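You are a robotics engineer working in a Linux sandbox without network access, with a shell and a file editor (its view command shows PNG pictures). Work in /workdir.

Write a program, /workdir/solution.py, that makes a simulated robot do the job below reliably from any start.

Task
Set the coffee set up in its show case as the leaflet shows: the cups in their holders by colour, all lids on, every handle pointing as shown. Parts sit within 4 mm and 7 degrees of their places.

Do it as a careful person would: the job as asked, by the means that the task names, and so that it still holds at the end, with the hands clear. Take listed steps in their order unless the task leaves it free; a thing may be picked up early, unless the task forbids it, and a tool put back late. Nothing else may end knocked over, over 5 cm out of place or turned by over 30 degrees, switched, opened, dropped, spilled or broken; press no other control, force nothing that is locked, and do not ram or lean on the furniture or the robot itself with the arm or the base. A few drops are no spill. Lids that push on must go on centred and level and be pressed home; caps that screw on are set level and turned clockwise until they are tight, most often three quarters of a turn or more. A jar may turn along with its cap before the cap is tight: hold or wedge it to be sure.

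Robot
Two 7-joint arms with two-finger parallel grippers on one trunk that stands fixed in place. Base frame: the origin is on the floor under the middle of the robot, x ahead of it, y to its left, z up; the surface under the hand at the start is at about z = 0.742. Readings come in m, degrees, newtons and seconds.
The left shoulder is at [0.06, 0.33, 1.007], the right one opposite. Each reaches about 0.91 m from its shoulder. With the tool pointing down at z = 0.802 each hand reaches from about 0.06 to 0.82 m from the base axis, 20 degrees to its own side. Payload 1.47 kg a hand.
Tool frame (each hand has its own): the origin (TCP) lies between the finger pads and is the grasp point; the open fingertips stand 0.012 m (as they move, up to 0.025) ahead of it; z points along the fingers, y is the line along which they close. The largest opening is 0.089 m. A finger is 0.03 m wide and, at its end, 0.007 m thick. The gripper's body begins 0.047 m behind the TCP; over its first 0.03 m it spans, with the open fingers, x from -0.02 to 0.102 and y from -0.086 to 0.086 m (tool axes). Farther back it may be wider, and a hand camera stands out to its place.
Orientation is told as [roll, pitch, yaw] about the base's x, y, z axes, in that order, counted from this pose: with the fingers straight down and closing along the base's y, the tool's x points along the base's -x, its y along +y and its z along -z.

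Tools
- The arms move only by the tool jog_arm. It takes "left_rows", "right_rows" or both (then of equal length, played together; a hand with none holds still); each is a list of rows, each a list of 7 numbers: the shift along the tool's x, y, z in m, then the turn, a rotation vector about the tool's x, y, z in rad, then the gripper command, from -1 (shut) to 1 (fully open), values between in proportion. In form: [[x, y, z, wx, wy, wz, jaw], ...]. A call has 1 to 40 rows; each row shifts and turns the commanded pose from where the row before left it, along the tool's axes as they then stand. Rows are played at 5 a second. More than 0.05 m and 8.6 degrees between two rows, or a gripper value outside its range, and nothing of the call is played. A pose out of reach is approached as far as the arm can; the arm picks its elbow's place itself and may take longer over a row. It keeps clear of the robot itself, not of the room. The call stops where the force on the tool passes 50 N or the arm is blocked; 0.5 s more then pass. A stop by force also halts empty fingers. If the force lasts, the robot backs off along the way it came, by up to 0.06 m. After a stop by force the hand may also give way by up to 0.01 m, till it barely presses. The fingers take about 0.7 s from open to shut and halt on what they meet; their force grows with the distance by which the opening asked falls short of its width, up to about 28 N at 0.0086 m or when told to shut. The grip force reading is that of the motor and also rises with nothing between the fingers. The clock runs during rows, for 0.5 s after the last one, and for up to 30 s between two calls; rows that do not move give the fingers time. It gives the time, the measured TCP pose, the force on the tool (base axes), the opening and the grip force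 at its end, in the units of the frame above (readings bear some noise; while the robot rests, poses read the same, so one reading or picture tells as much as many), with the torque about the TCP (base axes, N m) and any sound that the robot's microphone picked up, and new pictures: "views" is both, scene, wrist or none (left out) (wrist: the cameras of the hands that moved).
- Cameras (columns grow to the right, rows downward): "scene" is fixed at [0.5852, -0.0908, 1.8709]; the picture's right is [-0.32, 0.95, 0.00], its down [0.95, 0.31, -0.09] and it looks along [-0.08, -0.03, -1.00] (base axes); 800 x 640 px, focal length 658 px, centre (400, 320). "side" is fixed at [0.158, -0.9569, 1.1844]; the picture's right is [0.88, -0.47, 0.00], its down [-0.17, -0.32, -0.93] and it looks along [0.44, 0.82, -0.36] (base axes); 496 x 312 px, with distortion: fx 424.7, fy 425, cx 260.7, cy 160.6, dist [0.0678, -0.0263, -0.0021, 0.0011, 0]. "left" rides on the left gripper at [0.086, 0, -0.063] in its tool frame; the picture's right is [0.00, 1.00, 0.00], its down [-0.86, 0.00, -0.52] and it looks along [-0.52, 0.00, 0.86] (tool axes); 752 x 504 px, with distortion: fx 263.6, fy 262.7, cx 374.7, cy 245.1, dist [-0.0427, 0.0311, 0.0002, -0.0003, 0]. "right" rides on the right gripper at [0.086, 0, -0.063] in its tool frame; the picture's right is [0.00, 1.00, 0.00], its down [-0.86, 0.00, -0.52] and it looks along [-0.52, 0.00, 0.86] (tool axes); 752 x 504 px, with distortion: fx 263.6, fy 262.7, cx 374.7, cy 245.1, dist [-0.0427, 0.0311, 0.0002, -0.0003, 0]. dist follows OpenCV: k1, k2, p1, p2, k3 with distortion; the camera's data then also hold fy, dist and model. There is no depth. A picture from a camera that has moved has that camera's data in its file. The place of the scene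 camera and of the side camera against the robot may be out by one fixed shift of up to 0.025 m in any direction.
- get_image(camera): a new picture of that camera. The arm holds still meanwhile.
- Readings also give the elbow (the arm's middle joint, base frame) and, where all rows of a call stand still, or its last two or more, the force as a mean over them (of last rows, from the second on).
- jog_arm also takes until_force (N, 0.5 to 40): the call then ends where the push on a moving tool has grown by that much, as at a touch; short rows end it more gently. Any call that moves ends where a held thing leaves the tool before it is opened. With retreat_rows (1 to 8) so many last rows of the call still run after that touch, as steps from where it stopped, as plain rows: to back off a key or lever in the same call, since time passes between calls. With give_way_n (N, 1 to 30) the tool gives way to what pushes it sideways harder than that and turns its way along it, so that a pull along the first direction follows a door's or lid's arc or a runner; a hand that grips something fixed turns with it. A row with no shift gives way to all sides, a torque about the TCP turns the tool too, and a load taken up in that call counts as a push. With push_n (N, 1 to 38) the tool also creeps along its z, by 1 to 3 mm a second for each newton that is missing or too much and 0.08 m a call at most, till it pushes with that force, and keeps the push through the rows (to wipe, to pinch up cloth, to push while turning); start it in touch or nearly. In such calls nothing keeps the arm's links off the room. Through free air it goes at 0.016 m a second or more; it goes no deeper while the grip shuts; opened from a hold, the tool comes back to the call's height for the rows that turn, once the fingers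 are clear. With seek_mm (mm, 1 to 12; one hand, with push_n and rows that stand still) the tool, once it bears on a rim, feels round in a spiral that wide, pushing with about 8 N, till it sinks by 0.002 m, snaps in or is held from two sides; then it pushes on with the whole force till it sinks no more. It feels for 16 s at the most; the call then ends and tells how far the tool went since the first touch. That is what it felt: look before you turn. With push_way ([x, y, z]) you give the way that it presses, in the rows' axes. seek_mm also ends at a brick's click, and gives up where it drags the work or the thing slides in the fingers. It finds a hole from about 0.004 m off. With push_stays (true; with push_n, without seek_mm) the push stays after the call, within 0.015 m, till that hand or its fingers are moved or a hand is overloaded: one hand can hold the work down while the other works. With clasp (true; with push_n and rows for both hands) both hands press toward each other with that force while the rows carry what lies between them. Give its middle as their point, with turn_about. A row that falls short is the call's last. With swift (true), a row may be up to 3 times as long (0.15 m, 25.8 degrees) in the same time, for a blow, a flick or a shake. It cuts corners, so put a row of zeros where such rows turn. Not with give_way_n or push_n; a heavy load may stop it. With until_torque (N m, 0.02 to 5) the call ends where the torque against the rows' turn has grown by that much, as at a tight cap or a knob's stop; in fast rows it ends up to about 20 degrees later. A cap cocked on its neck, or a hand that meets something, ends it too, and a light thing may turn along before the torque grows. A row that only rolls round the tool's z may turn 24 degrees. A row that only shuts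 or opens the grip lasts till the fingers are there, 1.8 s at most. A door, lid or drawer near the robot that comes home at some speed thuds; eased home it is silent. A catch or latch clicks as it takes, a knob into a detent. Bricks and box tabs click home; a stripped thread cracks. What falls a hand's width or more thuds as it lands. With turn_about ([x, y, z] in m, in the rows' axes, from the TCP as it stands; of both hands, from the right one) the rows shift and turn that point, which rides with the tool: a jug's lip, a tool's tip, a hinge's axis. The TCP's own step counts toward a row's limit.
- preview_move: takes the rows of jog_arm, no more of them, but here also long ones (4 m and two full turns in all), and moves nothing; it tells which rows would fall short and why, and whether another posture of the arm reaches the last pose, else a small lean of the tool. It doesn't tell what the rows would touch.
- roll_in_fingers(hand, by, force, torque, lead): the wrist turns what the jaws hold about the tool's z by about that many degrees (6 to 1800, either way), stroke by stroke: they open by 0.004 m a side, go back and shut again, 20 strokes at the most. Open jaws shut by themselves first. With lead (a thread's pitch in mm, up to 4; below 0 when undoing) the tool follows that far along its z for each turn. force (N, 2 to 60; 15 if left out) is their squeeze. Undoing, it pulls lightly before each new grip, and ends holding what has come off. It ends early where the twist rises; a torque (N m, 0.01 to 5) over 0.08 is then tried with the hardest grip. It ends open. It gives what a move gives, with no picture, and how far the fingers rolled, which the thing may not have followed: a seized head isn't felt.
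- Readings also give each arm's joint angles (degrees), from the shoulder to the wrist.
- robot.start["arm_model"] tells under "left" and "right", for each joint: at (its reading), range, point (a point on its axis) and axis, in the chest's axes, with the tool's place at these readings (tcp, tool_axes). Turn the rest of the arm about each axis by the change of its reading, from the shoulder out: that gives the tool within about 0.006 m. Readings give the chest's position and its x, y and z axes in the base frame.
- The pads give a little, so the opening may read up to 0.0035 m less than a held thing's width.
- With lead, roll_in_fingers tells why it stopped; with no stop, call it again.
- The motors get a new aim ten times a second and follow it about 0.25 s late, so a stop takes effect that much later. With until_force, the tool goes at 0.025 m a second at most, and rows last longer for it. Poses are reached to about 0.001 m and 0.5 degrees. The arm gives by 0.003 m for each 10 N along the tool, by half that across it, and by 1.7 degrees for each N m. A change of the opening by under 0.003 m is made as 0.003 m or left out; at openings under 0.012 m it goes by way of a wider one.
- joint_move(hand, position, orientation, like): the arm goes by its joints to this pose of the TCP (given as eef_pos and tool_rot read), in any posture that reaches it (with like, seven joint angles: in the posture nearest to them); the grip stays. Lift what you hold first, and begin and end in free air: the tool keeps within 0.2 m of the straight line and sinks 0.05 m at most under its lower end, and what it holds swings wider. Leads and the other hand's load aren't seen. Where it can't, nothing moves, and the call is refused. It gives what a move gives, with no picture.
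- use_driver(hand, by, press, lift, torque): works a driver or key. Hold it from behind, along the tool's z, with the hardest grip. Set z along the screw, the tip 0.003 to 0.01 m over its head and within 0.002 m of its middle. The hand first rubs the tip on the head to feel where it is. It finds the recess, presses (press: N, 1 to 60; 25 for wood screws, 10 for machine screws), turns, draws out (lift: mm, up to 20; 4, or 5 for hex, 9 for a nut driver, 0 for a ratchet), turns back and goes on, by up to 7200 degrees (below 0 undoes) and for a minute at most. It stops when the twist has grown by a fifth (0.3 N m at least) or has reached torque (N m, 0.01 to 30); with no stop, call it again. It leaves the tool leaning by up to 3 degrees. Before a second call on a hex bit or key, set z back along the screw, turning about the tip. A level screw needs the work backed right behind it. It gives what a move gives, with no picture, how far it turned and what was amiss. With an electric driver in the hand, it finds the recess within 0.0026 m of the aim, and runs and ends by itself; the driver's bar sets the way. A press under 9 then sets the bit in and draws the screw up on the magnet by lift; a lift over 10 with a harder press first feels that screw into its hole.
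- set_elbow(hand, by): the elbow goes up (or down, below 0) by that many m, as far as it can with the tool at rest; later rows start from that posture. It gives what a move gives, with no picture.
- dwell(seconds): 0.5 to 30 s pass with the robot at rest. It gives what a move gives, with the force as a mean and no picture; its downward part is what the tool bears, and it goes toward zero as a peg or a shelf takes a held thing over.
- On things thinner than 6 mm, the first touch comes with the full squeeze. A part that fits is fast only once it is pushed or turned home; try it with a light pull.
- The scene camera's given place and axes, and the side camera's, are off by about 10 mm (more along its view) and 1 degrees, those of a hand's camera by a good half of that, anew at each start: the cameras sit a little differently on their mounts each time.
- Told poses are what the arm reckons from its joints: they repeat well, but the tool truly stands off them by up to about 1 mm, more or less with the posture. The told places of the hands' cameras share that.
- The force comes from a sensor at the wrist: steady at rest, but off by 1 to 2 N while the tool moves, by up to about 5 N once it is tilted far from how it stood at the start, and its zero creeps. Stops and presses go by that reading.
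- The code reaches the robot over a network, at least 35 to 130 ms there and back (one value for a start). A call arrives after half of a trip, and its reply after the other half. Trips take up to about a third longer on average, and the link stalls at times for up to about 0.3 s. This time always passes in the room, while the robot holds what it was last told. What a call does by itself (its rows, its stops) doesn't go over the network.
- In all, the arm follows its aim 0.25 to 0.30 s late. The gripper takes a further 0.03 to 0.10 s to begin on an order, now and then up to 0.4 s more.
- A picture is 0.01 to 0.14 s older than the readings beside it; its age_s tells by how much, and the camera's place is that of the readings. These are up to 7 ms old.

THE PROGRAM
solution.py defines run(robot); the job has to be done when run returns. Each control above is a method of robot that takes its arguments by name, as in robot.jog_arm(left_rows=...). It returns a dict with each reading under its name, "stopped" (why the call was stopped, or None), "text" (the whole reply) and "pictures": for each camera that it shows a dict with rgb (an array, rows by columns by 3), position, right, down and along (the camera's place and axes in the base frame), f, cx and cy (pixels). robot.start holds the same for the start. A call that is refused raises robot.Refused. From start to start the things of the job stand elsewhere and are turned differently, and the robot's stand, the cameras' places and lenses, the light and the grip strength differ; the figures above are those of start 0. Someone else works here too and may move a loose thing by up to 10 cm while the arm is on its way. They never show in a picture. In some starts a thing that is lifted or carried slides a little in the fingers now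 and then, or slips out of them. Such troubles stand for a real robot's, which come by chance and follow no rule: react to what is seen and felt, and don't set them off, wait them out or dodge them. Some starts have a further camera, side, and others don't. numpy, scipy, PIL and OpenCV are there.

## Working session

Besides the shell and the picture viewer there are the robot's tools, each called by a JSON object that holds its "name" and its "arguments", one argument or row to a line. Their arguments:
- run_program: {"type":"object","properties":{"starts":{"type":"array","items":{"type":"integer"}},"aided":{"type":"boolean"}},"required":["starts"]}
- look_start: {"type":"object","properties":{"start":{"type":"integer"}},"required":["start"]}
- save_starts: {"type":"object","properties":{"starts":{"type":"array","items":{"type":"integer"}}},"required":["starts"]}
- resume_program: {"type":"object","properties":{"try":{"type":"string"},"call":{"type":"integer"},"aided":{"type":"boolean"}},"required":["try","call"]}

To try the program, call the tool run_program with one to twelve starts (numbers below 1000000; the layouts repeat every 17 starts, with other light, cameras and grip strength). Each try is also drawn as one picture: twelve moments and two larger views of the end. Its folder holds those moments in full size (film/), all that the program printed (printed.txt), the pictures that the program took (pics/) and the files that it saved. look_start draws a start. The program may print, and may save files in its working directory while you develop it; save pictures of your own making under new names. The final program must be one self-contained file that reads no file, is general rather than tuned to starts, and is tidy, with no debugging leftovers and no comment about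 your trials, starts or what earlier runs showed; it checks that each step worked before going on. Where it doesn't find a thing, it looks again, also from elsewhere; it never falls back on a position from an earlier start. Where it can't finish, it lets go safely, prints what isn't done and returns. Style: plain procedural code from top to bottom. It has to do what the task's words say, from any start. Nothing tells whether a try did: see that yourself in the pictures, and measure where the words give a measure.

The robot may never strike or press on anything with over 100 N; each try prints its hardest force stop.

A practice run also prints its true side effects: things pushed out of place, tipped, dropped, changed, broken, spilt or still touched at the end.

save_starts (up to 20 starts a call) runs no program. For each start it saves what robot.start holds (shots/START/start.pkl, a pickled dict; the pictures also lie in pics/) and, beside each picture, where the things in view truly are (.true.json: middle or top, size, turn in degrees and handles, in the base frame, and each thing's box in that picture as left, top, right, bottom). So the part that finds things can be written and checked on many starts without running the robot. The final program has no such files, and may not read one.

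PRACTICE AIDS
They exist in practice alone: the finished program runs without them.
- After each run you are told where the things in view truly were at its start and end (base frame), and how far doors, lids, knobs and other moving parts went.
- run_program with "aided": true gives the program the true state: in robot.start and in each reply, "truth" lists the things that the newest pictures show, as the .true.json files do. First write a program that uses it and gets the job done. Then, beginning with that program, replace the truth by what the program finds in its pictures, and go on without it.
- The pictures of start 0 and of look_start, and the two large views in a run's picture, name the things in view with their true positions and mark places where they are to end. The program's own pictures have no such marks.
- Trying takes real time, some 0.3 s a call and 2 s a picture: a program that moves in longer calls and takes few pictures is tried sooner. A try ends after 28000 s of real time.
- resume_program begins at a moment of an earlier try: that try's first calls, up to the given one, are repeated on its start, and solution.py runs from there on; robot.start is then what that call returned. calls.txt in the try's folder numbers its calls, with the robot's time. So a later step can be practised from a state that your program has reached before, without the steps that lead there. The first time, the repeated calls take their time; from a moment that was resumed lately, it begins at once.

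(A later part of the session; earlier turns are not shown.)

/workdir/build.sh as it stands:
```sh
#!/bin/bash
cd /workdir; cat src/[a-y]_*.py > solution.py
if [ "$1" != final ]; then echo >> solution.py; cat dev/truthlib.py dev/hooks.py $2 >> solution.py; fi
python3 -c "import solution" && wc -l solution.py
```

```bash
cd /workdir && cat src/d_plan.py src/e_robot.py
```

```text
# ---------------------------------------------------------------- planning
LEANS = np.array([-28, -18, -12, -6, 0, 6, 12, 18, 24, 30, 36, 42, 48, 54, 60, 68])  # degrees; above 0 the camera rises
HEADINGS = np.arange(0, 360, 15)
CELL, MAP_CORNER, MAP_CELLS = 2 * MM, np.array([-0.1, -1.1]), (700, 1000)
MARGINS = (2, 4, 8, 14)  # mm of room beside the hand, from what it must have to what it likes
PENALTIES = (np.inf, 2.5, 1.0, 0.3)
SPREAD = 13 * MM  # how much wider than the part the fingers are as they come and go
CARRY_GAP = 25 * MM  # how high a part is carried over what lies under it
LEAN_COSTS = (LEANS / 24) ** 2 + abs(LEANS) / 40


def hand_cloud(opening):
    """Points all over the hand, in the tool's frame."""
    clouds = []
    for (low, high), spacing in zip(hand_boxes(opening), np.array([4, 5, 8, 10, 7, 14]) * MM):
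        points = grid(*[np.linspace(a, b, int((b - a) / spacing) + 2) for a, b in zip(low, high)])
        clouds.append(points[((points == low) | (points == high)).any(1)])
    return np.vstack(clouds + [cloud * (1, -1, 1) for cloud in clouds])


def pinch(point, heading, lean, width, depth, aside):
    """The tool pose that has a point between its pads, that deep behind their tips and aside from their middle."""
    pad = np.array([-aside, 0, fingertip(width) - depth])
    return upright(point, heading) @ frame(turn=(0, np.radians(lean), 0)) @ TOOL_DOWN @ frame(-pad)


def fouls(shape, grasps, width):
    """Which tool poses, in the part's frame, run into its body or come near its handle."""
    def strikes(points, opening, room):
        local = (points - grasps[..., None, :3, 3]) @ grasps[..., :3, :3]
        local[..., 1] = abs(local[..., 1])
        return np.any([((local > low - room) & (local < high + room)).all(-1).any(-1)
                       for low, high in hand_boxes(opening)], 0)

    return (strikes(shape["corners"][0], width, -1.5 * MM) | strikes(shape["handle"][0], width, 4.5 * MM)
            | strikes(shape["handle"][0], width + SPREAD, 4.5 * MM))


def build_grasps(shape, flats):
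    """The tool's poses in a standing part's frame, by lean and heading, and their costs."""
    height, width, depth = shape["grip"]
    corner = 8 * MM if depth < 10 * MM else 0  # a leaning hand takes a shallow grip with its pads' lower corners
    grasps = np.array([[pinch(height * UP, heading, lean, width, depth * (1 - abs(lean) / 260),
                              corner * np.clip(lean / 28, -1, 1)) for heading in np.radians(HEADINGS)] for lean in LEANS])
    return grasps, np.where(fouls(shape, grasps, width), np.inf, LEAN_COSTS[:, None] + 2 * ~np.isin(HEADINGS, flats))


GRASPS = {kind: build_grasps(SHAPES[kind], part.get("flats", HEADINGS)) for kind, part in PARTS.items()}


def map_index(points):
    index = np.clip((points[..., :2] - MAP_CORNER) / CELL, 0, np.subtract(MAP_CELLS, 1)).astype(int)
    return index[..., 0], index[..., 1]


def widened(heights, margin):
    size = 2 * int(round(margin / CELL)) + 1
    return cv2.dilate(heights, cv2.getStructuringElement(cv2.MORPH_ELLIPSE, (size, size)))


def leaflet_cloud(world):
    if world["leaflet"] is None:
        return np.zeros((0, 3))
    return to_base(world["leaflet"], grid(np.linspace(-0.5, 0.5, 80), np.linspace(0, 1, 50))[:, [0, 1, 1]] * LEAFLET)


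def height_map(world, spared):
    """How high things reach over each cell of the table, but for one part and those that stand in it."""
    heights = np.full(MAP_CELLS, world["case"][2, 3], np.float32)
    clouds = [to_base(world["case"], grid(*[np.linspace(-half, half, 60) for half in CASE_HALF], [CASE_TOP])),
              leaflet_cloud(world)]
    for thing in all_things(world):
        off = (thing["pose"] - spared["pose"])[:3, 3]
        if norm(off[:2]) > 8 * MM or off[2] < 0:
            clouds.append(cloud_of(thing))
    for cloud in clouds:
        np.maximum.at(heights, map_index(cloud), cloud[:, 2])
    return cv2.morphologyEx(heights, cv2.MORPH_CLOSE, np.ones((5, 5)))


def all_things(world):
    return [*world["placed"].values(), *world["loose"]]


def strain(hand, tools):
    """How awkward these tool poses are for the arm; infinite where it can't take them."""
    angles, slack, _ = posture(hand, tools)
    twist, bend, roll = abs(angles[..., 4]), angles[..., 5], abs(angles[..., 6])
    able = (slack > 2 * MM) & (angles[..., 3] < 160) & (twist < 110) & (bend > 12) & (roll < 160)
    cost = np.maximum(0, 1 - slack / 0.015) + np.maximum(0, roll - 135) / 40 + twist / 90
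    return np.where(able, cost + np.maximum(0, 25 - bend) / 25, np.inf)


def pose_costs(hand, tools, opening, maps):
    """The cost of coming straight down to each of these tool poses."""
    costs = np.maximum(strain(hand, tools), strain(hand, frame(0.09 * UP) @ tools))
    able = np.isfinite(costs)
    points = hand_cloud(opening) @ tools[able][:, :3, :3].transpose(0, 2, 1) + tools[able][:, None, :3, 3]
    under_wrist = polar(np.arange(0, 0.1, 0.015)[:, None], ring_angles(0.09, 0.02), -0.07).reshape(-1, 3)
    points = np.concatenate([points, posture(hand, tools[able])[2][:, None] + under_wrist], 1)
    index = map_index(points)
    hits = [np.where((points[..., 2] < heights[index] + MM).any(1), penalty, 0)
            for heights, penalty in zip(maps, PENALTIES)]
    costs[able] += np.max(hits, 0)
    return costs


def free_spots(world, heights, radius, handle):
    """Spots on the open table before the robot, and the room round a part with this handle at each."""
    room = cv2.distanceTransform((heights < world["table"] + 5 * MM).astype(np.uint8), cv2.DIST_L2, 5) * CELL
    spots = grid(np.arange(0.36, 0.72, 0.01), world["case"][1, 3] + np.arange(-0.42, 0.42, 0.01), [world["table"]])
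    room = np.minimum(room[map_index(spots)] - radius, room[map_index(spots[:, None] + handle)].min(1, initial=1) + 0.015)
    fit_for_use = (room > 0.03) & np.all([reach_to(hand, spots) > 0.36 for hand in HANDS], 0)
    return spots[fit_for_use], room[fit_for_use]


def stopovers(world, thing, heights):
    """Poses in easy reach of one hand, the other, or both, where a part can be set down to be taken anew."""
    shape, poses = SHAPES[thing["kind"]], []
    for yaw in yaw_of(world["case"]) + np.radians(range(0, 360, 60) if shape["wire"] else [0]):
        spots, room = free_spots(world, heights, shape["radius"], to_base(upright((0, 0, 0), yaw), shape["handle"][0]))
        way = norm(spots - thing["pose"][:3, 3]) + norm(spots - world["case"][:3, 3]) - 6 * np.minimum(room, 0.06)
        right, left = (reach_to(hand, spots) < 0.67 for hand in HANDS)
        best = {np.where(handy, way, np.inf).argmin() for handy in (right, left, right & left) if handy.any()}
        poses += [upright(spots[i], yaw) for i in best]
    return poses


def cost_of(plan):
    return plan["cost"]


def plan_standing(world, thing, goal, maps, favoured):
    """The best way to take a standing part to its goal, or else to a stopover from where it can get there."""
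    shape, (grasps, own) = SHAPES[thing["kind"]], GRASPS[thing["kind"]]
    width = shape["grip"][1]

    def options(pose):
        return {hand: (pose_costs(hand, pose @ grasps, width + SPREAD, maps), posture(hand, pose @ grasps)[0][..., 6])
                for hand in HANDS}

    def best_between(starts, ends, end):
        plans = []
        for hand in HANDS:
            (first, first_roll), (last, last_roll) = starts[hand], ends[hand]
            costs = (own + first)[..., None] + last[:, None] + abs(first_roll[..., None] - last_roll[:, None]) / 400
            if shape["wire"]:
                costs = np.where(np.eye(len(HEADINGS)), costs, np.inf)
            i, j, k = np.unravel_index(costs.argmin(), costs.shape)
            plans.append(dict(cost=costs[i, j, k] - (hand == favoured), hand=hand, grasp=grasps[i, j], width=width,
                              goal=end @ upright((0, 0, 0), np.radians(HEADINGS[k] - HEADINGS[j])), final=end is goal))
        return min(plans, key=cost_of)

    here, there = options(thing["pose"]), options(goal)
    best = best_between(here, there, goal)
    for spot in stopovers(world, thing, maps[0]) if best["cost"] > 4 else []:
        midway = options(spot)
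        plan = best_between(here, midway, spot)
        plan["cost"] += best_between(midway, there, goal)["cost"] + 3
        best = min(best, plan, key=cost_of)
    return best


def fallen_grasps(thing, maps):
    """The best way for each hand and lean to grip a fallen part across its belly, or from end to end."""
    shape, pose, best = SHAPES[thing["kind"]], thing["pose"], {}
    ways = [(*shape["belly"], turn) for turn in range(0, 360, 30 if abs(pose[2, 2]) > 0.99 else 180)]
    if abs(pose[2, 2]) < 0.2:
        ways += [(shape["height"] / 2, shape["height"], turn) for turn in (90, 270)]
    for height, width, turn in ways:
        heading = np.arctan2(pose[1, 2], pose[0, 2]) + np.radians(turn)
        choices = grid(LEANS, np.array([9, 3, -3]) * MM, np.array([-8, 0, 8]) * MM)
        tools = np.array([pinch(to_base(pose, height * UP), heading, lean, width, *pad) for lean, *pad in choices])
        grasps = np.linalg.inv(pose) @ tools
        own = np.where(fouls(shape, grasps, width + 3 * MM), np.inf, (9 - choices[:, 1] / MM) / 2 + abs(choices[:, 2]) / 0.02)
        for hand in HANDS:
            costs = (own + pose_costs(hand, tools, width + SPREAD, maps)).reshape(len(LEANS), -1)
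            for lean, row, row_grasps in zip(LEANS, costs, grasps.reshape(len(LEANS), -1, 4, 4)):
                best[hand, turn, lean] = dict(cost=row.min(), hand=hand, grasp=row_grasps[row.argmin()], width=width)
    return [plan for plan in best.values() if np.isfinite(plan["cost"])]


def plan_righting(world, thing, maps):
    """The best way to set a fallen part down on the open table as nearly upright as one grip allows."""
    shape, plans = SHAPES[thing["kind"]], [dict(cost=np.inf)]
    spots, room = free_spots(world, maps[0], shape["radius"], np.zeros((0, 3)))
    roomy = []
    for spot in spots[np.argsort(norm(spots - middle_of(thing)) - 6 * np.minimum(room, 0.1))]:
        if len(roomy) < 12 and all(norm(spot - other) > 0.07 for other in roomy):
            roomy.append(spot)
    ends = {}
    for hand in HANDS if roomy else []:
        tools = np.array([[pinch(spot + 0.02 * UP, heading_to(hand, spot) + np.radians(turn), lean, 0.05, 9 * MM, 0)
                           for spot in roomy for turn in (160, 180, 200)] for lean in LEANS])
        costs = pose_costs(hand, tools, FULL_OPENING, maps) + np.linspace(0, 2, tools.shape[1]) + LEAN_COSTS[:, None] / 4
        ends[hand] = [(row.min(), row_tools[row.argmin()]) for row, row_tools in zip(costs, tools)]
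    for plan in fallen_grasps(thing, maps):
        fingers = box_corners(hand_boxes(plan["width"])).reshape(-1, 3)
        for cost, tool in ends.get(plan["hand"], []):
            goal = tool @ np.linalg.inv(plan["grasp"])
            foot, tips = to_base(goal, shape["cloud"])[:, 2].min(), to_base(tool, fingers)[:, 2].min()
            cost += plan["cost"] + tilt_of(goal) / 8 + 4 * (tilt_of(goal) > 32) + max(foot - tips, 0) / (5 * MM)
            plans.append(dict(plan, cost=cost, final=False, goal=nudged(goal, (world["table"] - min(foot, tips)) * UP)))
    return min(plans, key=cost_of)


def plan_move(world, thing, goal, favoured=None):
    """How to move a part next: the hand, the grasp, its width, the goal and if that is final; None if there is no way."""
    heights = height_map(world, thing)
    maps = [widened(heights, margin * MM) for margin in MARGINS]
    plan = plan_standing(world, thing, goal, maps, favoured) if tilt_of(thing["pose"]) < 50 else dict(cost=np.inf)
    if not np.isfinite(plan["cost"]) and tilt_of(thing["pose"]) > 10:
        plan = plan_righting(world, thing, maps)
    return plan if np.isfinite(plan["cost"]) else None


def within_reach(hand, tool):
    """The tool pose, drawn toward the shoulder as far as the arm's length asks."""
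    for _ in range(150):
        if posture(hand, tool)[1] > 2 * MM:
            break
        tool = nudged(tool, 3 * MM * unit((SHOULDERS[hand] - tool[:3, 3]) * (1, 1, 0)))
    return tool


def low_route(hand, start, end, rises):
    """The corner of a short two-legged route that keeps over the open table as far as it can."""
    corners = (start + end) / 2 + grid(*[np.linspace(-0.3, 0.3, 31)] * 2, [0])
    farthest = max(0.64, reach_to(hand, start), reach_to(hand, end))
    costs = 100.0 * (corners[:, 0] < 0.34)
    for point in (start, end):
        leg = point + np.linspace(0, 1, 60)[:, None, None] * (corners - point)
        span = reach_to(hand, leg)
        costs += norm((corners - point)[:, :2]) * (1 + rises[map_index(leg)] / 0.01
                                                   + 50 * ((span < 0.27) | (span > farthest + MM))).mean(0)
    return corners[costs.argmin()]


def carry_path(world, plan, thing, end):
    """Tool poses that take the held part low over what lies on its way, to above the tool pose end."""
    hand = plan["hand"]
    start, heights = world["aim"][hand], height_map(world, thing)
    rises = widened(heights, SHAPES[thing["kind"]]["radius"] + 0.025) - world["table"]
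    route = np.array([start[:3, 3], low_route(hand, start[:3, 3], end[:3, 3], rises), end[:3, 3]])
    route = (route - route[0]) * (1, 1, 0)
    lengths = np.r_[0, np.cumsum(norm(np.diff(route, axis=0)) + 1e-6)]

    # The hand spins the way round that keeps its last joint within its range.
    rolls = [posture(hand, pose)[0][[0, 6]] @ (1, -1) for pose in (start, end)]
    spin = np.radians(rolls[1] - rolls[0]) * (1 if hand == "right" else -1)
    spin += wrap(np.arctan2(end[1, 1], end[0, 1]) - np.arctan2(start[1, 1], start[0, 1]) - spin)
    rest = turn_between(nudged(start, 0, spin * UP), end)
    count = int(max(lengths[-1] / 0.02, np.degrees(abs(spin) + norm(rest)) / 7.5)) + 2
    path = [nudged(start, np.array([np.interp(share * lengths[-1], lengths, axis) for axis in route.T]), share * spin * UP)
            @ frame(turn=share * rest) for share in np.linspace(0, 1, count)]
    path = [within_reach(hand, pose) for pose in path]

    body = np.vstack([to_local(start, cloud_of(thing)), hand_cloud(plan["width"])])
    points = np.array([to_base(pose, body) for pose in path])
    lifts = (widened(heights, 0.012)[map_index(points)] - points[..., 2]).max(1) + CARRY_GAP
    lifts = np.maximum(lifts, np.maximum(np.r_[lifts[1:], -1], np.r_[-1, lifts[:-1]]))
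    return [within_reach(hand, nudged(pose, lift * UP)) for pose, lift in zip(path, lifts)]


def viewpoint(hand, target, roll, lean=0, lean_way=0, distance=0.24, slant=18):
    """A tool pose whose camera sees the target: rolled from camera-outward and leaning, in degrees."""
    outward = heading_to(hand, target)
    turn = frame(turn=polar(np.radians(lean), outward + np.radians(lean_way - 90), 0))
    tool = turn @ upright((0, 0, 0), outward + np.radians(180 + roll)) @ TOOL_DOWN
    sight = np.array([-np.sin(np.radians(slant)), 0, np.cos(np.radians(slant))])
    tool[:3, 3] = target - tool[:3, :3] @ (HAND_CAMERA + distance * sight)
    return within_reach(hand, tool)


# ---------------------------------------------------------------- moving and looking
FREE_AIR = 0.19  # the TCP's height over the table from which the arm may swing
SWEEP = [("right", 0.55, -0.15), ("right", 0.4, -0.45), ("right", 0.7, -0.55), ("left", 0.45, 0.1), ("left", 0.68, 0.25)]


def tool_pose(world, hand):
    reading = world["reading"]
    turn = Rotation.from_euler("xyz", reading[hand + "_tool_rot"], degrees=True)
    return frame(reading[hand + "_eef_pos"], turn.as_rotvec()) @ TOOL_DOWN


def opening_of(world, hand):
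    return world["reading"][hand + "_opening"]


def glide(robot, world, hand, poses, step=0.04, **options):
    """Moves the tool along straight lines through these poses; True if nothing stopped it and it got there."""
    rows, last, jaw = [], world["aim"][hand], 2 * world["jaw"][hand] / FULL_OPENING - 1
    for pose in poses:
        shift, turn = pose[:3, 3] - last[:3, 3], turn_between(last, pose)
        count = int(max(norm(shift) / step, np.degrees(norm(turn)) / 8)) + 1
        for i in range(count):
            axes = (last @ frame(turn=turn * i / count))[:3, :3]
            rows.append(np.r_[shift @ axes / count, turn / count, jaw].tolist())
        last = pose
    rows.append([0, 0, 0, 0, 0, 0, float(jaw)])
    for first in range(0, len(rows), 40):
        world["reading"] = robot.jog_arm(**{hand + "_rows": rows[first:first + 40]}, **options)
        if world["reading"]["stopped"]:
            break
    arrived = not world["reading"]["stopped"] and norm((tool_pose(world, hand) - last)[:3, 3]) < 4 * MM
    world["aim"][hand] = last if arrived else tool_pose(world, hand)
    return arrived


def joint_move(robot, world, hand, pose):
    try:
        world["reading"] = robot.joint_move(
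            hand=hand, position=pose[:3, 3].tolist(), like=np.clip(posture(hand, pose)[0], -175, 175).tolist(),
            orientation=Rotation.from_matrix((pose @ TOOL_DOWN)[:3, :3]).as_euler("xyz", degrees=True).tolist())
    except robot.Refused:
        return False
    world["aim"][hand] = tool_pose(world, hand) if world["reading"]["stopped"] else pose
    return not world["reading"]["stopped"]


def drawn_in(hand, heading, radius):
    """A pose high over the table, that far from the shoulder, with the camera outward."""
    return upright(SHOULDERS[hand] + polar(radius, heading, 0.03), heading + np.pi) @ TOOL_DOWN


def swing(robot, world, hand, pose):
    """Takes the arm by its joints to a pose in free air, elbow up, if need be in two goes; True if it got there."""
    halfway = drawn_in(hand, heading_to(hand, (pose + world["aim"][hand])[:3, 3] / 2), 0.4)
    return joint_move(robot, world, hand, pose) or all(joint_move(robot, world, hand, go) for go in (halfway, pose))


def set_jaw(robot, world, hand, opening):
    if opening != world["jaw"][hand]:
        world["jaw"][hand] = min(opening, FULL_OPENING)
        glide(robot, world, hand, [])


def at_height(world, hand, pose, height):
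    """The tool pose raised to at least that height over the table."""
    return within_reach(hand, nudged(pose, UP * max(0, world["table"] + height - pose[2, 3])))


def rise(robot, world, hand):
    """Lifts the hand straight up and on to where it can swing freely."""
    aim = world["aim"][hand]
    if aim[2, 3] < world["table"] + FREE_AIR - 0.01:
        glide(robot, world, hand, [at_height(world, hand, aim, height) for height in (0.13, FREE_AIR)])


def park(robot, world, hand):
    """Takes a hand out of the scene camera's sight and out of the other hand's way."""
    pose = drawn_in(hand, np.radians(65 if hand == "left" else -85), 0.28)
    if norm((world["aim"][hand] - pose)[:3, 3]) > 0.01:
        rise(robot, world, hand)
        swing(robot, world, hand, pose)


def travel(robot, world, hand, pose):
    """Brings a hand through free air to a place over this pose, with the other hand parked."""
    park(robot, world, HANDS[hand == "right"])
    rise(robot, world, hand)
    return swing(robot, world, hand, at_height(world, hand, pose, FREE_AIR))


def look(robot, world, camera):
    """A new view; in a hand's camera the fingers are taken out."""
    if camera in HANDS:
        world["reading"] = robot.dwell(seconds=0.5)
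    picture = robot.get_image(camera=camera)["pictures"][camera]
    view = make_view(picture, world["correction"][camera], world["table"])
    if camera in HANDS:
        fingers = box_corners(hand_boxes(opening_of(world, camera))[:3])
        view = without(view, to_base(tool_pose(world, camera), fingers))
    return view


def overview(robot, world):
    """The scene camera's view with both arms out of it."""
    for hand in HANDS:
        park(robot, world, hand)
    return look(robot, world, "scene")


def close_views(robot, world, hand, place, rolls):
    """Views of a place by a hand's camera from several sides; the hand leans out toward far places."""
    set_jaw(robot, world, hand, FULL_OPENING)
    lean = np.clip((reach_to(hand, place) - 0.62) * 200, 0, 50)
    poses = [viewpoint(hand, place, roll, lean, slant=32) for roll in rolls]
    return [look(robot, world, hand) for pose in poses if travel(robot, world, hand, pose)]


def among(world, view, thing=None):
    """The view, told of all parts but this one, which may hide what is looked for."""
    return dict(view, others=[other for other in all_things(world) if other is not thing])


# ---------------------------------------------------------------- calibration
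def fit_wells(view, table):
    """The case's pose as this view alone has it, or None."""
    case = find_case(view, table)
    if case is None:
        return None
    case = fit([view], "case", case, (10, 10, 15, 1, 1, 2), (12, 8, 5, 3, 2, 2))
    weight = match_edges(view, "case", case, 1)[3]
    return case if weight.mean() > 0.5 else None


def calibrate_hand(robot, world, hand):
    """Finds how a hand's camera sits on its mount, and the case's pose, from views of the wells from all sides."""
    matches = []
    for roll, lean, lean_way in ((-150, 10, 0), (-80, 25, -40), (0, 40, 0), (80, 25, 40), (150, 0, 0)):
        roll *= 1 if hand == "right" else -1
        if travel(robot, world, hand, viewpoint(hand, to_base(world["case"], VELVET * UP), roll, lean, lean_way, 0.27)):
            view = look(robot, world, hand)
            case = fit_wells(view, world["table"])
            if case is not None:
                points, found, normals, weight = match_edges(view, "case", case, 2)
                matches.append((view, to_local(case, points), found, normals * weight[:, None]))
                start = np.r_[np.zeros(6), case[:3, 3], yaw_of(case)]

    def misfit(x):
        mount, case = frame(x[:3], x[3:6]), upright(x[6:9], x[9])
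        return np.concatenate([dot(project(dict(view, pose=view["told"] @ mount), to_base(case, points)) - found, normals)
                               for view, points, found, normals in matches])

    if len(matches) < 4:
        return None
    result = least_squares(misfit, start, loss="soft_l1", x_scale=1e-3)
    if np.percentile(abs(result.fun), 90) > 1.5:
        return None
    world["correction"][hand] = frame(result.x[:3], result.x[3:6])
    return upright(result.x[6:9], result.x[9])


def calibrate(robot, world):
    """Finds the case and corrects all three cameras by it; True if that worked and the case stood still."""
    world["case"] = first = find_case(overview(robot, world), world["table"])
    for hand, x, y in SWEEP:
        if world["case"] is None and travel(robot, world, hand, viewpoint(hand, np.array([x, y, world["table"]]), 0, 10,
                                                                         distance=0.42)):
            world["case"] = find_case(look(robot, world, hand), world["table"])
    for hand in HANDS[::-1]:
        if world["case"] is not None:
            world["case"] = calibrate_hand(robot, world, hand)
    view = overview(robot, world)
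    last, case = find_case(view, world["table"]), fit_wells(view, world["table"])
    if world["case"] is None or case is None or (first is not None and norm((last - first)[:3, 3]) > 5 * MM):
        return False
    world["correction"]["scene"] = np.linalg.inv(view["told"]) @ world["case"] @ np.linalg.inv(case) @ view["pose"]
    world.update(table=world["case"][2, 3], backdrop=view["tone"])
    return True
```

```bash
cd /workdir && cat src/f_find.py src/g_job.py
```

```text
# ---------------------------------------------------------------- keeping track of things
def cells_around(world, place, radius):
    steps = np.arange(-radius, radius + MM, 0.03)
    return grid(place[0] + steps, place[1] + steps, [world["table"]])


def nearer_hand(place):
    return min(HANDS, key=lambda hand: reach_to(hand, place))


def kinds_left(world):
    return [kind for step, (kind, _, _, _) in enumerate(STEPS) if step not in world["placed"]]


def place_of(world, step):
    """Where a step's part belongs: in its well, or on the part that carries it."""
    _, well, height, base = STEPS[step]
    place = world["case"] @ frame((*WELLS[well, :2], height * MM))
    if base is not None:
        place[:2, 3] = to_base(world["placed"][base]["pose"], SHAPES[STEPS[base][0]]["height"] * UP)[:2]
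    return place


def is_seated(world, thing, step):
    off = middle_of(thing) - middle_of(dict(thing, pose=place_of(world, step)))
    return norm(off[:2]) < 3.5 * MM and abs(off[2]) < 2.5 * MM and tilt_of(thing["pose"]) < 4.5


def is_home(world, thing, step):
    turn = wrap(yaw_of(thing["pose"]) - yaw_of(world["case"])) if SHAPES[thing["kind"]]["wire"] else 0
    return is_seated(world, thing, step) and abs(turn) < np.radians(4.5)


def survey(robot, world):
    """Finds the case, the leaflet and the loose parts in the scene camera; gives its view."""
    view = overview(robot, world)
    case = follow_case(view, world["case"])
    if norm((case - world["case"])[:3, 3]) > 5 * MM or norm(turn_between(case, world["case"])) > 0.04:
        for thing in world["placed"].values():
            thing["pose"] = case @ np.linalg.inv(world["case"]) @ thing["pose"]
        world["case"] = case
    leaflet = find_leaflet(view, world["case"])
    if leaflet is not None:
        world["leaflet"] = leaflet
    view = without(view, [leaflet_cloud(world), *map(cloud_of, world["placed"].values())])
    cells = grid(np.arange(0.21, 1, 0.03), np.arange(-0.87, 0.6, 0.03), [world["table"]])
    world["loose"] = share_out(detect(view, world["case"], cells), kinds_left(world))
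    return view


def look_around(world, view, kind, place, radius=0.12):
    """Updates the parts near a place from a close view; gives the nearest one of that kind, or None."""
    view = without(view, [leaflet_cloud(world), *map(cloud_of, world["placed"].values())])
    seen = strongest(detect(view, world["case"], cells_around(world, place, radius)), CLEAR)
    world["loose"] = seen + [thing for thing in world["loose"] if norm((thing["pose"][:3, 3] - place)[:2]) > 0.02
                             and not any(overlap(thing, other) for other in seen)]
    return min((thing for thing in seen if thing["kind"] == kind), default=None,
               key=lambda thing: norm(thing["pose"][:3, 3] - place))


def refit(world, views, thing, freedoms, axes=np.eye(3)):
    """Fits a known part to close views; a later, wider freedom counts only if it fits clearly better. True if seen."""
    views = [among(world, view, thing) for view in views]
    pivot, best = frame(SHAPES[thing["kind"]]["grip"][0] * UP), dict(score=-1)
    for freedom in freedoms:
        steps = [np.arange(-(doubt // half), doubt // half + 1) * 2 * half for doubt, half in zip(freedom, (1, 1, 1, 4, 4))]
        poses = [nudged(thing["pose"] @ pivot, 0, turn) @ np.linalg.inv(pivot)
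                 for turn in np.radians(grid(*steps[3:], [0])) @ axes]
        seen = best_match(views, thing["kind"], poses, grid(*steps[:3]) * MM @ axes, freedom, axes)
        if seen["score"] > best["score"] + BETTER:
            best = seen
    if best["score"] > SURE:
        thing.update(best)
    return best["score"] > SURE


def odd_places(world, view):
    """Where the scene camera shows something that is neither a known part nor was there at first."""
    view = without(view, [cloud_of(thing) for thing in world["loose"] if thing["score"] > CLEAR])
    change = blur(view["tone"] - world["backdrop"], 1.5)
    changed = norm(change - np.median(change, (0, 1))) > 0.25
    textured = blur(norm(view["edges"]), 3) > 0.25
    odd = blur(np.float32(changed * textured * cv2.erode(view["free"], np.ones((5, 5)))), 8)
    rows, columns = np.nonzero((odd == cv2.dilate(odd, np.ones((31, 31)))) & (odd > 0.15))
    order = np.argsort(-odd[rows, columns])
    return [on_level(view, np.float64([columns[i], rows[i]]), world["table"] + 0.03)[0] for i in order]


def any_attitude(world, views, kind, place):
    """The part as these views show it near a place, tilted in any way, or None."""
    poses = [frame(place, polar(tilt, way, 0)) @ frame(-SHAPES[kind]["height"] / 2 * UP)
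             for tilt in np.radians(np.arange(0, 181, 18)) for way in ring_angles(np.sin(tilt), 0.32)]
    rises = np.arange(-12, 68 if over_case(world["case"], place) else 10, 4)
    thing = best_match(views, kind, poses, grid(*[np.arange(-20, 21, 4)] * 2, rises) * MM, (4, 4, 4, 10, 10, 1000))
    views = [among(world, view) for view in views]
    thing = settle(views, thing, (2, 2, 2, 4, 4, 10))
    level = settle(views, dict(thing, pose=levelled(thing)), (2, 2, 2, 0, 0, 10))
    if level["score"] + BETTER > thing["score"]:
        thing = level
    known = any(norm(middle_of(other) - middle_of(thing)) < 8 * MM for other in all_things(world))
    return thing if thing["score"] > CLEAR and not known else None


def hunt(robot, world, kind, place):
    """Looks for a part that lies about a place in any attitude, on the table or on the case; gives it, or None."""
    world["loose"] = [thing for thing in world["loose"] if thing["score"] > CLEAR or norm(middle_of(thing) - place) > 0.05]
    views = close_views(robot, world, nearer_hand(place), place, (-120, 0, 120))
    thing = len(views) > 1 and any_attitude(world, views, kind, place)
    if thing:
        world["loose"].append(thing)
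    return thing


def locate(robot, world, step):
    """Finds a part for this step and has it seen from close by; None if there is none to be seen."""
    kind, view = STEPS[step][0], survey(robot, world)
    things = [thing for thing in world["loose"] if thing["kind"] == kind]
    if sum(thing["score"] > CLEAR for thing in things) < kinds_left(world).count(kind):
        goal = np.r_[place_of(world, step)[:2, 3], world["table"] + 0.03]
        for place in odd_places(world, view)[:3] + [goal]:
            thing = hunt(robot, world, kind, place)
            if thing:
                return thing
    for thing in sorted(things, key=lambda t: (t["score"] < CLEAR, to_local(world["case"], middle_of(t))[0])):
        plan = plan_move(world, thing, place_of(world, step))
        if plan and travel(robot, world, plan["hand"], thing["pose"] @ plan["grasp"]):
            thing = look_around(world, look(robot, world, plan["hand"]), kind, thing["pose"][:3, 3])
            if thing:
                return thing
    for hand, x, y in SWEEP:
        place = np.array([x, y, world["table"]])
        if travel(robot, world, hand, viewpoint(hand, place, 0, 10, distance=0.42)):
            thing = look_around(world, look(robot, world, hand), kind, place, 0.27)
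            if thing:
                return thing
    return None


# ---------------------------------------------------------------- handling a part
ATTEMPTS, ROUNDS = 10, 3
SEATED_OR_NOT = [(2, 2, 0.1, 0, 0, 20), (2, 2, 4, 4, 4, 20)]


def holds(world, plan):
    return -0.25 < opening_of(world, plan["hand"]) / plan["width"] - 1 < 0.3


def let_go(robot, world, hand):
    """Opens the fingers a little and draws them up out of the way."""
    set_jaw(robot, world, hand, opening_of(world, hand) + 0.8 * SPREAD)
    glide(robot, world, hand, [within_reach(hand, nudged(world["aim"][hand], up * UP)) for up in (0.025, 0.06)], step=0.015)


def take(robot, world, thing, plan):
    """Comes down on a part, with a last look, and grips it; gives its pose in the tool's frame, or None."""
    hand, tool = plan["hand"], thing["pose"] @ plan["grasp"]
    if not travel(robot, world, hand, tool):
        return None
    world["jaw"][hand] = FULL_OPENING
    if not (glide(robot, world, hand, [within_reach(hand, nudged(tool, up * UP)) for up in (0.09, 0.06)])
            and refit(world, [look(robot, world, hand)], thing, [(3, 3, 0, 0, 0, 5)])):
        return None
    tool = thing["pose"] @ plan["grasp"]
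    set_jaw(robot, world, hand, plan["width"] + SPREAD)
    if glide(robot, world, hand, [nudged(tool, 0.04 * UP)], step=0.012):
        glide(robot, world, hand, [tool], step=0.004, until_force=5)
    if norm((tool_pose(world, hand) - tool)[:3, 3]) > 3 * MM:
        return None
    set_jaw(robot, world, hand, 0)
    if not holds(world, plan):
        let_go(robot, world, hand)
        return None
    view, reached = look(robot, world, hand), tool_pose(world, hand)
    thing["pose"] = nudged(thing["pose"], to_local(tool, reached[:3, 3])[1] * tool[:3, 1])  # the fingers centre it
    refit(world, [view], thing, [(0.5, 0.5, 0.1, 0, 0, 5), (3, 3, 0.1, 0, 0, 5)])
    return np.linalg.inv(reached) @ thing["pose"]


def carry(robot, world, plan, thing, grip, goal):
    """Takes the held part to above a goal; True if it got there and is still held."""
    thing["pose"] = tool_pose(world, plan["hand"]) @ grip
    path = carry_path(world, plan, thing, goal @ np.linalg.inv(grip))
    return holds(world, plan) and glide(robot, world, plan["hand"], path, step=0.025) and holds(world, plan)


def see_grip(robot, world, hand, thing, grip):
    """Looks how the held part sits in the fingers now; gives the view and its pose in the tool's frame."""
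    view, tool = look(robot, world, hand), tool_pose(world, hand)
    thing["pose"] = tool @ grip
    refit(world, [view], thing, [(0, 0, 0, 0, 0, 5), (4, 0.3, 4, 0, 0, 5), (4, 0.3, 4, 0, 8, 5)], tool[:3, :3].T)
    return view, np.linalg.inv(tool) @ thing["pose"]


def see_place(world, view, step):
    """Corrects the case, or the part that is to carry this step's, by a close view; True if it shows there."""
    base = STEPS[step][3]
    if base is not None:
        return refit(world, [view], world["placed"][base], [(1, 1, 0, 0, 0, 1)])
    view = among(world, view)
    case = fit([view], "case", world["case"], (2, 2, 0, 0, 0, 0.5), (8, 5, 3, 2, 2))
    _, pixels, _, weight = match_edges(view, "case", case, 1)
    if weight.sum() < 0.5 * max(20, lookup(view["free"], pixels).sum()):
        return False
    world["case"] = case
    return True


def seat(robot, world, hand, tool, entry):
    """Lowers the held part with light touches, a little to each side where it meets a rim; True once it is down."""
    width = opening_of(world, hand)
    way = np.arctan2(tool[1, 0], tool[0, 0]) + np.radians([0, 0, 180, 60, 240, 120, 300])
    for shift in polar(np.r_[0, [1.7 * MM] * 6], way, 0):
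        over, aim = nudged(tool, shift + (entry + 3 * MM) * UP), world["aim"][hand]
        level = max(over[2, 3] - aim[2, 3], 0)
        if not glide(robot, world, hand, [nudged(aim, level * UP), over], step=0.01):
            return False
        glide(robot, world, hand, [nudged(tool, shift - 3 * MM * UP)], step=1.5 * MM, until_force=3)
        if opening_of(world, hand) < 0.7 * width:
            return False
        if tool_pose(world, hand)[2, 3] < tool[2, 3] + 2.5 * MM:
            return True
    return False


def put(robot, world, thing, grip, plan, step):
    """Carries the held part to its place and seats it; where that fails, it goes back to where it stood."""
    hand, origin, (kind, _, height, base) = plan["hand"], thing["pose"], STEPS[step]
    entry = (VELVET if base is None else STEPS[base][2] * MM + SHAPES[STEPS[base][0]]["height"]) - height * MM
    if plan["final"] and is_seated(world, thing, step):
        thing["pose"] = upright(origin[:3, 3], yaw_of(plan["goal"]))
        return glide(robot, world, hand, [thing["pose"] @ np.linalg.inv(grip)])
    aside = nudged(plan["goal"], -0.03 * unit((plan["goal"] @ plan["grasp"])[:3, 0] * (1, 1, 0)))
    for _ in range(2 if plan["final"] else 0):
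        if not carry(robot, world, plan, thing, grip, aside):
            break
        view, grip = see_grip(robot, world, hand, thing, grip)
        if not see_place(world, view, step):
            break
        goal = nudged(plan["goal"], (place_of(world, step) - plan["goal"])[:3, 3])
        if carry(robot, world, plan, thing, grip, goal) and seat(robot, world, hand, goal @ np.linalg.inv(grip), entry):
            thing["pose"] = goal
            return True
    goal = origin if plan["final"] else plan["goal"]
    if carry(robot, world, plan, thing, grip, goal):
        glide(robot, world, hand, [nudged(goal @ np.linalg.inv(grip), 0.015 * UP)], step=0.01)
    if opening_of(world, hand) > 2 * MM:
        drop = cloud_of(dict(thing, pose=world["aim"][hand] @ grip))[:, 2].min() - world["table"] + 3 * MM
        glide(robot, world, hand, [nudged(world["aim"][hand], -drop * UP)], step=2 * MM, until_force=3)
    return False


def move_part(robot, world, thing, step):
    """Moves a part once, to its place or toward it; gives the part if it is then seen at its place, else None."""
    plan = plan_move(world, thing, place_of(world, step), min(HANDS, key=lambda hand: world["aim"][hand][2, 3]))
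    grip = plan and take(robot, world, thing, plan)
    if grip is None:
        return None
    hand = plan["hand"]
    seated = put(robot, world, thing, grip, plan, step)
    let_go(robot, world, hand)
    if not seated:
        return None
    set_jaw(robot, world, hand, FULL_OPENING)
    roll = posture(hand, world["aim"][hand])[0][6]
    views = [look(robot, world, hand)] + close_views(robot, world, hand, middle_of(thing), [roll - np.copysign(140, roll)])
    return thing if refit(world, views, thing, SEATED_OR_NOT) else None


def do_step(robot, world, step):
    """Brings one part to its place, looking anew after whatever goes wrong."""
    thing = world["placed"].pop(step, None)
    for _ in range(ATTEMPTS):
        thing = thing or locate(robot, world, step)
        if thing is None:
            return
        if not is_home(world, thing, step):
            thing = move_part(robot, world, thing, step)
        if thing and is_home(world, thing, step):
            thing["pose"] = levelled(thing)
            thing["pose"][2, 3] = place_of(world, step)[2, 3]
            world["placed"][step] = thing
            world["loose"] = [other for other in world["loose"] if other is not thing]
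            return


def review(robot, world):
    """Looks the case over, gives up on parts that have left their seats and tells which steps are still to do."""
    survey(robot, world)
    middle = to_base(world["case"], 0.05 * UP)
    views = close_views(robot, world, nearer_hand(middle), middle, (-110, 0, 110))
    for step, thing in sorted(world["placed"].items(), reverse=True):
        if any(STEPS[other][3] == step for other in world["placed"]):
            refit(world, views, thing, [(0.5, 0.5, 0, 0, 0, 20)])
        elif not (refit(world, views, thing, SEATED_OR_NOT) and is_seated(world, thing, step)):
            del world["placed"][step]
    return [step for step in range(len(STEPS))
            if step not in world["placed"] or not is_home(world, world["placed"][step], step)]


def run(robot):
    world = dict(reading=robot.start, table=0.742, case=None, leaflet=None, placed={}, loose=[],
                 jaw={hand: FULL_OPENING for hand in HANDS}, correction={name: np.eye(4) for name in (*HANDS, "scene")})
    world["aim"] = {hand: tool_pose(world, hand) for hand in HANDS}
    to_do = range(len(STEPS))
    for _ in range(ROUNDS if any(calibrate(robot, world) for _ in range(ROUNDS)) else 0):
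        for step in to_do:
            if STEPS[step][3] in (None, *world["placed"]):
                do_step(robot, world, step)
        to_do = review(robot, world)
        if not to_do:
            break
    for hand in HANDS:
        park(robot, world, hand)
    print("Not in place: " + ", ".join(STEPS[step][0] for step in to_do) if to_do else "The coffee set is in its case.")
```

```bash
cd /workdir && cat dev/hooks.py dev/drop.py dev/truthlib.py dev/logs.py dev/ed.py; ./build.sh
```

```text
# ======== development hooks
import pickle, time, inspect, builtins, traceback
np.set_printoptions(precision=1, suppress=True, linewidth=200)
DEV = dict(log=[], truth=[], t0=time.time(), lines=[], events=[], fits=[], n=0, step=None, known={})
def print(*a, ev=False):
    s = ' '.join(map(str, a)); DEV['lines'].append(s)
    if ev: DEV['events'].append('s%s #%d %s' % (DEV['step'], DEV['n'], s.strip()))
def _true(kind, pose, T=None):
    c = [t for t in true_things(T or DEV['truth']) if t['kind'] == kind]
    return min(c, key=lambda t: norm((t['pose'] - pose)[:3, 3])) if c else None
def _err(kind, pose, T=None):
    t = _true(kind, pose, T)
    if not t: return 'notruth'
    y = np.degrees(wrap(yaw_of(pose) - yaw_of(t['pose']))) if kind in ('pot', 'holder', 'case') else 0
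    h = 0 if kind == 'case' else SHAPES[kind]['height'] / 2
    return 'err%s y%.1f tilt %.1f/%s' % ((to_base(pose, h * UP) - to_base(t['pose'], h * UP)) * 1e3, y, tilt_of(pose), t['tilt'])
def _caller(): return [f.function for f in inspect.stack(0)[2:9] if f.function not in ('inner', 'look', 'call', 'overview', 'close_views', '<listcomp>', '<lambda>')][0]
def _world():
    return pickle.loads(pickle.dumps({k: ({a: b for a, b in v.items() if a not in ('pictures', 'text', 'truth')} if k == 'reading' else v) for k, v in DEV['world'].items() if k != 'backdrop'}))
class _Proxy:
    def __init__(s, r): s.r = r; s.start = r.start; s.Refused = r.Refused
    def __getattr__(s, name):
        def call(**kw):
            DEV['n'] += 1
            try: out = getattr(s.r, name)(**kw)
            except s.Refused as e:
                print('   REFUSED', name, str(e)[:80], kw.get('position'), ev=True); raise
            if out.get('truth'): DEV['truth'] = out['truth']
            if out.get('stopped') and 'changed by as much' not in out['stopped']: print('   STOP', _caller(), out['stopped'][8:68], ev=True)
            for k in out:
                if 'sound' in k or 'hear' in k: print('   SOUND', out[k], ev=True)
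            if name == 'get_image':
                p = out['pictures'][kw['camera']]
                DEV['log'].append(dict(n=DEV['n'], cam=kw['camera'], by=_caller(), step=DEV['step'], pic={k: v for k, v in p.items() if k != 'rgb'},
                    png=cv2.imencode('.png', p['rgb'])[1], truth=out.get('truth'), world=_world()))
            return out
        return call
def _hook(name, after=None, before=None):
    f = globals()[name]
    def inner(*a, **k):
        if before: before(*a, **k)
        out = f(*a, **k)
        if after: after(out, *a, **k)
        return out
    globals()[name] = inner
def _plan(p, w, t, g, *a, **k):
    if p is None: return print('  plan None', t['kind'], t['pose'][:3, 3] * 1e3, ev=True)
    qa, qb = (posture(p['hand'], x @ p['grasp']) for x in (t['pose'], p['goal']))
    print('  plan', t['kind'], t['pose'][:2, 3] * 1e3, 's%.2f' % t['score'], _err(t['kind'], t['pose']), p['hand'], 'cost %.1f' % p['cost'], 'final' if p['final'] else 'RELAY %s tilt %.0f' % (p['goal'][:2, 3] * 1e3, tilt_of(p['goal'])),
          'lean %.0f>%.0f' % tuple(np.degrees(np.arcsin((x @ p['grasp'])[2, 0])) for x in (t['pose'], p['goal'])), 'j7 %.0f>%.0f' % (qa[0][6], qb[0][6]), 'slack %.0f %.0f' % (qa[1] * 1e3, qb[1] * 1e3))
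def _glide(ok, r, w, h, poses, step=0, **k):
    if len(poses):
        e = (tool_pose(w, h) - poses[-1])[:3, 3] * 1e3; by = _caller()
        if by == 'seat' and k: print('   touch #%d' % DEV['n'], e - (0, 0, 3), w['reading'][h + '_force'], w['reading'][h + '_torque']); DEV['touch'] += 1
        elif not ok and (not k or by == 'take') and 'left the tool' not in (w['reading']['stopped'] or ''): print('   glide fail', by, e, w['reading'][h + '_joint angles'], ev=True)
def _step(r, w, s, *a):
    DEV['step'] = s; print('STEP', s, STEPS[s][0], '#%d' % DEV['n'], 't', w['reading']['t'], 'real %.0f' % (time.time() - DEV['t0']))
def _survey(o, r, w):
    ok = lambda a, b: a['kind'] == b['kind'] and norm((a['pose'] - b['pose'])[:3, 3]) < .012
    T = [t for t in true_things(DEV['truth']) if t['kind'] in SHAPES and not any(ok(t, p) for p in w['placed'].values())]
    if DEV['truth']:
        extra = [(a['kind'], round(float(a['score']), 2), a['pose'][:2, 3] * 1e3) for a in w['loose'] if not any(ok(a, b) for b in T)]
        miss = [(a['kind'], a['tilt'], a['pose'][:3, 3] * 1e3) for a in T if not any(ok(a, b) for b in w['loose'])]
        if extra or miss: print('  survey extra', extra, 'missed', miss, ev=True)
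    weak = [(a['kind'], round(float(a['score']), 2)) for a in w['loose'] if a['score'] < CLEAR]
    if weak or len(w['loose']) < len(kinds_left(w)): print('  survey weak', weak, len(w['loose']), 'of', len(kinds_left(w)), ev=True)
    if w['leaflet'] is None and not DEV['step']: print('  no leaflet', ev=True)
    old = DEV.get('old'); DEV['old'] = [dict(t) for t in w['loose']]
    if old:
        new = [(a['kind'], int(1e3 * min([norm((a['pose'] - b['pose'])[:3, 3]) for b in old if b['kind'] == a['kind']] + [9]))) for a in w['loose'] if not any(ok(a, b) for b in old)]
        if new: print('  survey moved', new, ev=True)
def _refit0(w, v, t, f, *a): DEV['pre'] = t['pose'].copy()
def _refit(ok, w, v, t, f, *a):
    by = _caller(); d = (middle_of(t) - middle_of(dict(t, pose=DEV['pre']))) * 1e3; turn = np.degrees(turn_between(DEV['pre'], t['pose']))
    DEV['fits'].append(dict(n=DEV['n'], by=by, views=len(v), kind=t['kind'], pre=DEV['pre'], pose=t['pose'].copy(), score=t['score'], ok=ok, freedom=f))
    print('  refit #%d' % DEV['n'], by, t['kind'], ok, 's%.2f' % t['score'], 'moved', d, turn, _err(t['kind'], t['pose']), ev=not ok or (by == 'see_grip' and (norm(d) > 2.5 or norm(turn) > 4)))
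def _home(o, w, t, s):
    d = (middle_of(t) - middle_of(dict(t, pose=place_of(w, s)))) * 1e3
    if norm(d) < 30: print('  home', o, d, 'tilt %.1f yaw %.1f' % (tilt_of(t['pose']), np.degrees(wrap(yaw_of(t['pose']) - yaw_of(w['case']))) * bool(SHAPES[t['kind']]['wire'])), ev=not o)
_hook('calibrate', lambda o, r, w: o or print('calibration failed', ev=True), lambda r, w: DEV.update(world=w))
_hook('calibrate_hand', lambda c, r, w, h: print('cal', h, c is not None and _err('case', c, r.start.get('truth')), w['correction'][h][:3, 3] * 1e3))
_hook('plan_move', _plan); _hook('glide', _glide); _hook('do_step', before=_step); _hook('survey', _survey); _hook('refit', _refit, _refit0); _hook('is_home', _home)
_hook('seat', lambda o, *a: print('  seat', o, DEV['touch'], ev=DEV['touch'] > 2 or not o), lambda *a: DEV.update(touch=0))
_hook('take', lambda o, r, w, t, p: print('  take', o is not None, opening_of(w, p['hand']), ev=o is None))
_hook('review', lambda o, *a: print('REVIEW', o, ev=bool(o)))
_hook('odd_places', lambda o, *a: print('  odd', np.array(o) * 1e3))
_hook('see_place', lambda o, *a: o or print('  place not seen', ev=True))
_hook('hunt', lambda t, r, w, k, p: print('  hunt', k, p * 1e3, t and ('s%.2f' % t['score'], _err(k, t['pose'])), ev=True))
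def _finish(robot):
    pickle.dump(DEV['log'], open('log.pkl', 'wb')); pickle.dump(DEV['fits'], open('fits.pkl', 'wb'))
    T = robot.get_image(camera='scene').get('truth'); end = []
    if T:
        case = [t for e in DEV['log'] for t in true_things(e['truth']) if t['kind'] == 'case'][-1]['pose']
        for kind, well, height, _ in STEPS:
            p = case @ frame((*WELLS[well, :2], height * MM)); t = _true(kind, p, T)
            end.append('?' if not t else '%.1f/%d' % (norm((t['pose'] - p)[:3, 3]) * 1e3, t['tilt']) + ('/y%.0f' % np.degrees(wrap(yaw_of(t['pose']) - yaw_of(p))) if SHAPES[kind]['wire'] else ''))
    open('trace.txt', 'w').write('\n'.join(DEV['lines']))
    builtins.print('\n'.join(e[:170] for e in DEV['events'][:22]) + '\n' + DEV['lines'][-1], 'END', ' '.join(end), 'real %.0f' % (time.time() - DEV['t0']))
_run = run
def run(robot):
    try: _run(_Proxy(robot))
    finally: _finish(robot)

_carry = carry; _dropped = set(); _rng = None
DROP_STEPS = range(12)
def carry(robot, world, plan, thing, grip, goal):
    global _rng
    _rng = _rng or np.random.default_rng(int(abs(robot.start['pictures']['scene']['position'][0]) * 1e4))
    if plan['final'] and DEV['step'] in DROP_STEPS and DEV['step'] not in _dropped:
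        _dropped.add(DEV['step']); h = plan['hand']
        thing["pose"] = tool_pose(world, h) @ grip
        path = carry_path(world, plan, thing, goal @ np.linalg.inv(grip))
        near = [i for i, p in enumerate(path) if (abs(to_local(world['case'], (p @ grip)[:3, 3])[:2]) < CASE_HALF + .012).all()]
        i = _rng.choice(near) if near else len(path) - 1
        glide(robot, world, h, path[:i + 1], step=.025); set_jaw(robot, world, h, plan['width'] + .012); world['reading'] = robot.dwell(seconds=1); set_jaw(robot, world, h, 0)
        t = _true(thing['kind'], path[i] @ grip, robot.get_image(camera=h)['truth'])
        print('DROP', thing['kind'], t and (to_local(world['case'], t['centre']) * 1e3, t['tilt']), ev=True)
        return False
    return _carry(robot, world, plan, thing, grip, goal)
NAMES={'blue china cup':'blue cup','copper cup holder':'holder','copper cup lid':'cup lid','green china cup':'green cup','long-handled coffee pot':'pot','red china cup':'red cup','tinned bowl lid':'bowl lid','tinned sweet bowl':'bowl','velvet-lined show case':'case','coffee set leaflet':'leaflet'}
def true_things(T):
    out=[]
    for t in T or []:
        k=NAMES.get(t['name'])
        if not k: continue
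        y=np.radians(t['yaw']); off={'holder':.0103,'pot':.0436}.get(k,0)
        z=(t['foot_top_z'][0]+t['foot_top_z'][1]-t['size'][2]+t['centre'][2]-t['size'][2]/2)/3
        if t['tilt']>3: z=t['centre'][2]-t['size'][2]/2
        out.append(dict(kind=k,pose=upright((t['centre'][0]-off*np.cos(y),t['centre'][1]-off*np.sin(y),z),y),tilt=t['tilt'],score=1.0,centre=np.array(t['centre'])))
    return out
exec(open('/workdir/dev/common.py').read())
def load(run):
    d=sorted(glob.glob('/workdir/runs/%s*'%run))[0]
    return pickle.load(open(d+'/log.pkl','rb'))
def rgb_of(e): return cv2.imdecode(e['png'],1)
def view_of(e,corr=None):
    w=e['world']; cam=e['cam']
    v=make_view(dict(e['pic'],rgb=rgb_of(e)),(corr or w['correction'])[cam],w['table'])
    if cam in HANDS:
        v=without(v,to_base(tool_pose(w,cam),box_corners(hand_boxes(opening_of(w,cam))[:3])))
    return v
def near(e,kind,p):
    c=[t for t in true_things(e['truth']) if t['kind']==kind]
    return min(c,key=lambda t:norm(t['pose'][:3,3]-p)) if c else None
def sub(f,a,b,n=1):
    f='/workdir/'+f; s=open(f).read(); assert a in s,(f,a); open(f,'w').write(s.replace(a,b) if n==0 else s.replace(a,b,n))
def between(f,a,b,new):
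    f='/workdir/'+f; s=open(f).read(); i=s.index(a); j=s.index(b,i) if b else len(s); open(f,'w').write(s[:i]+new+s[j:])
A,B,C,D,E,F,G=['src/'+x+'.py' for x in 'a_model b_hand c_vision d_plan e_robot f_find g_job'.split()]; H='dev/hooks.py'
1476 solution.py
```

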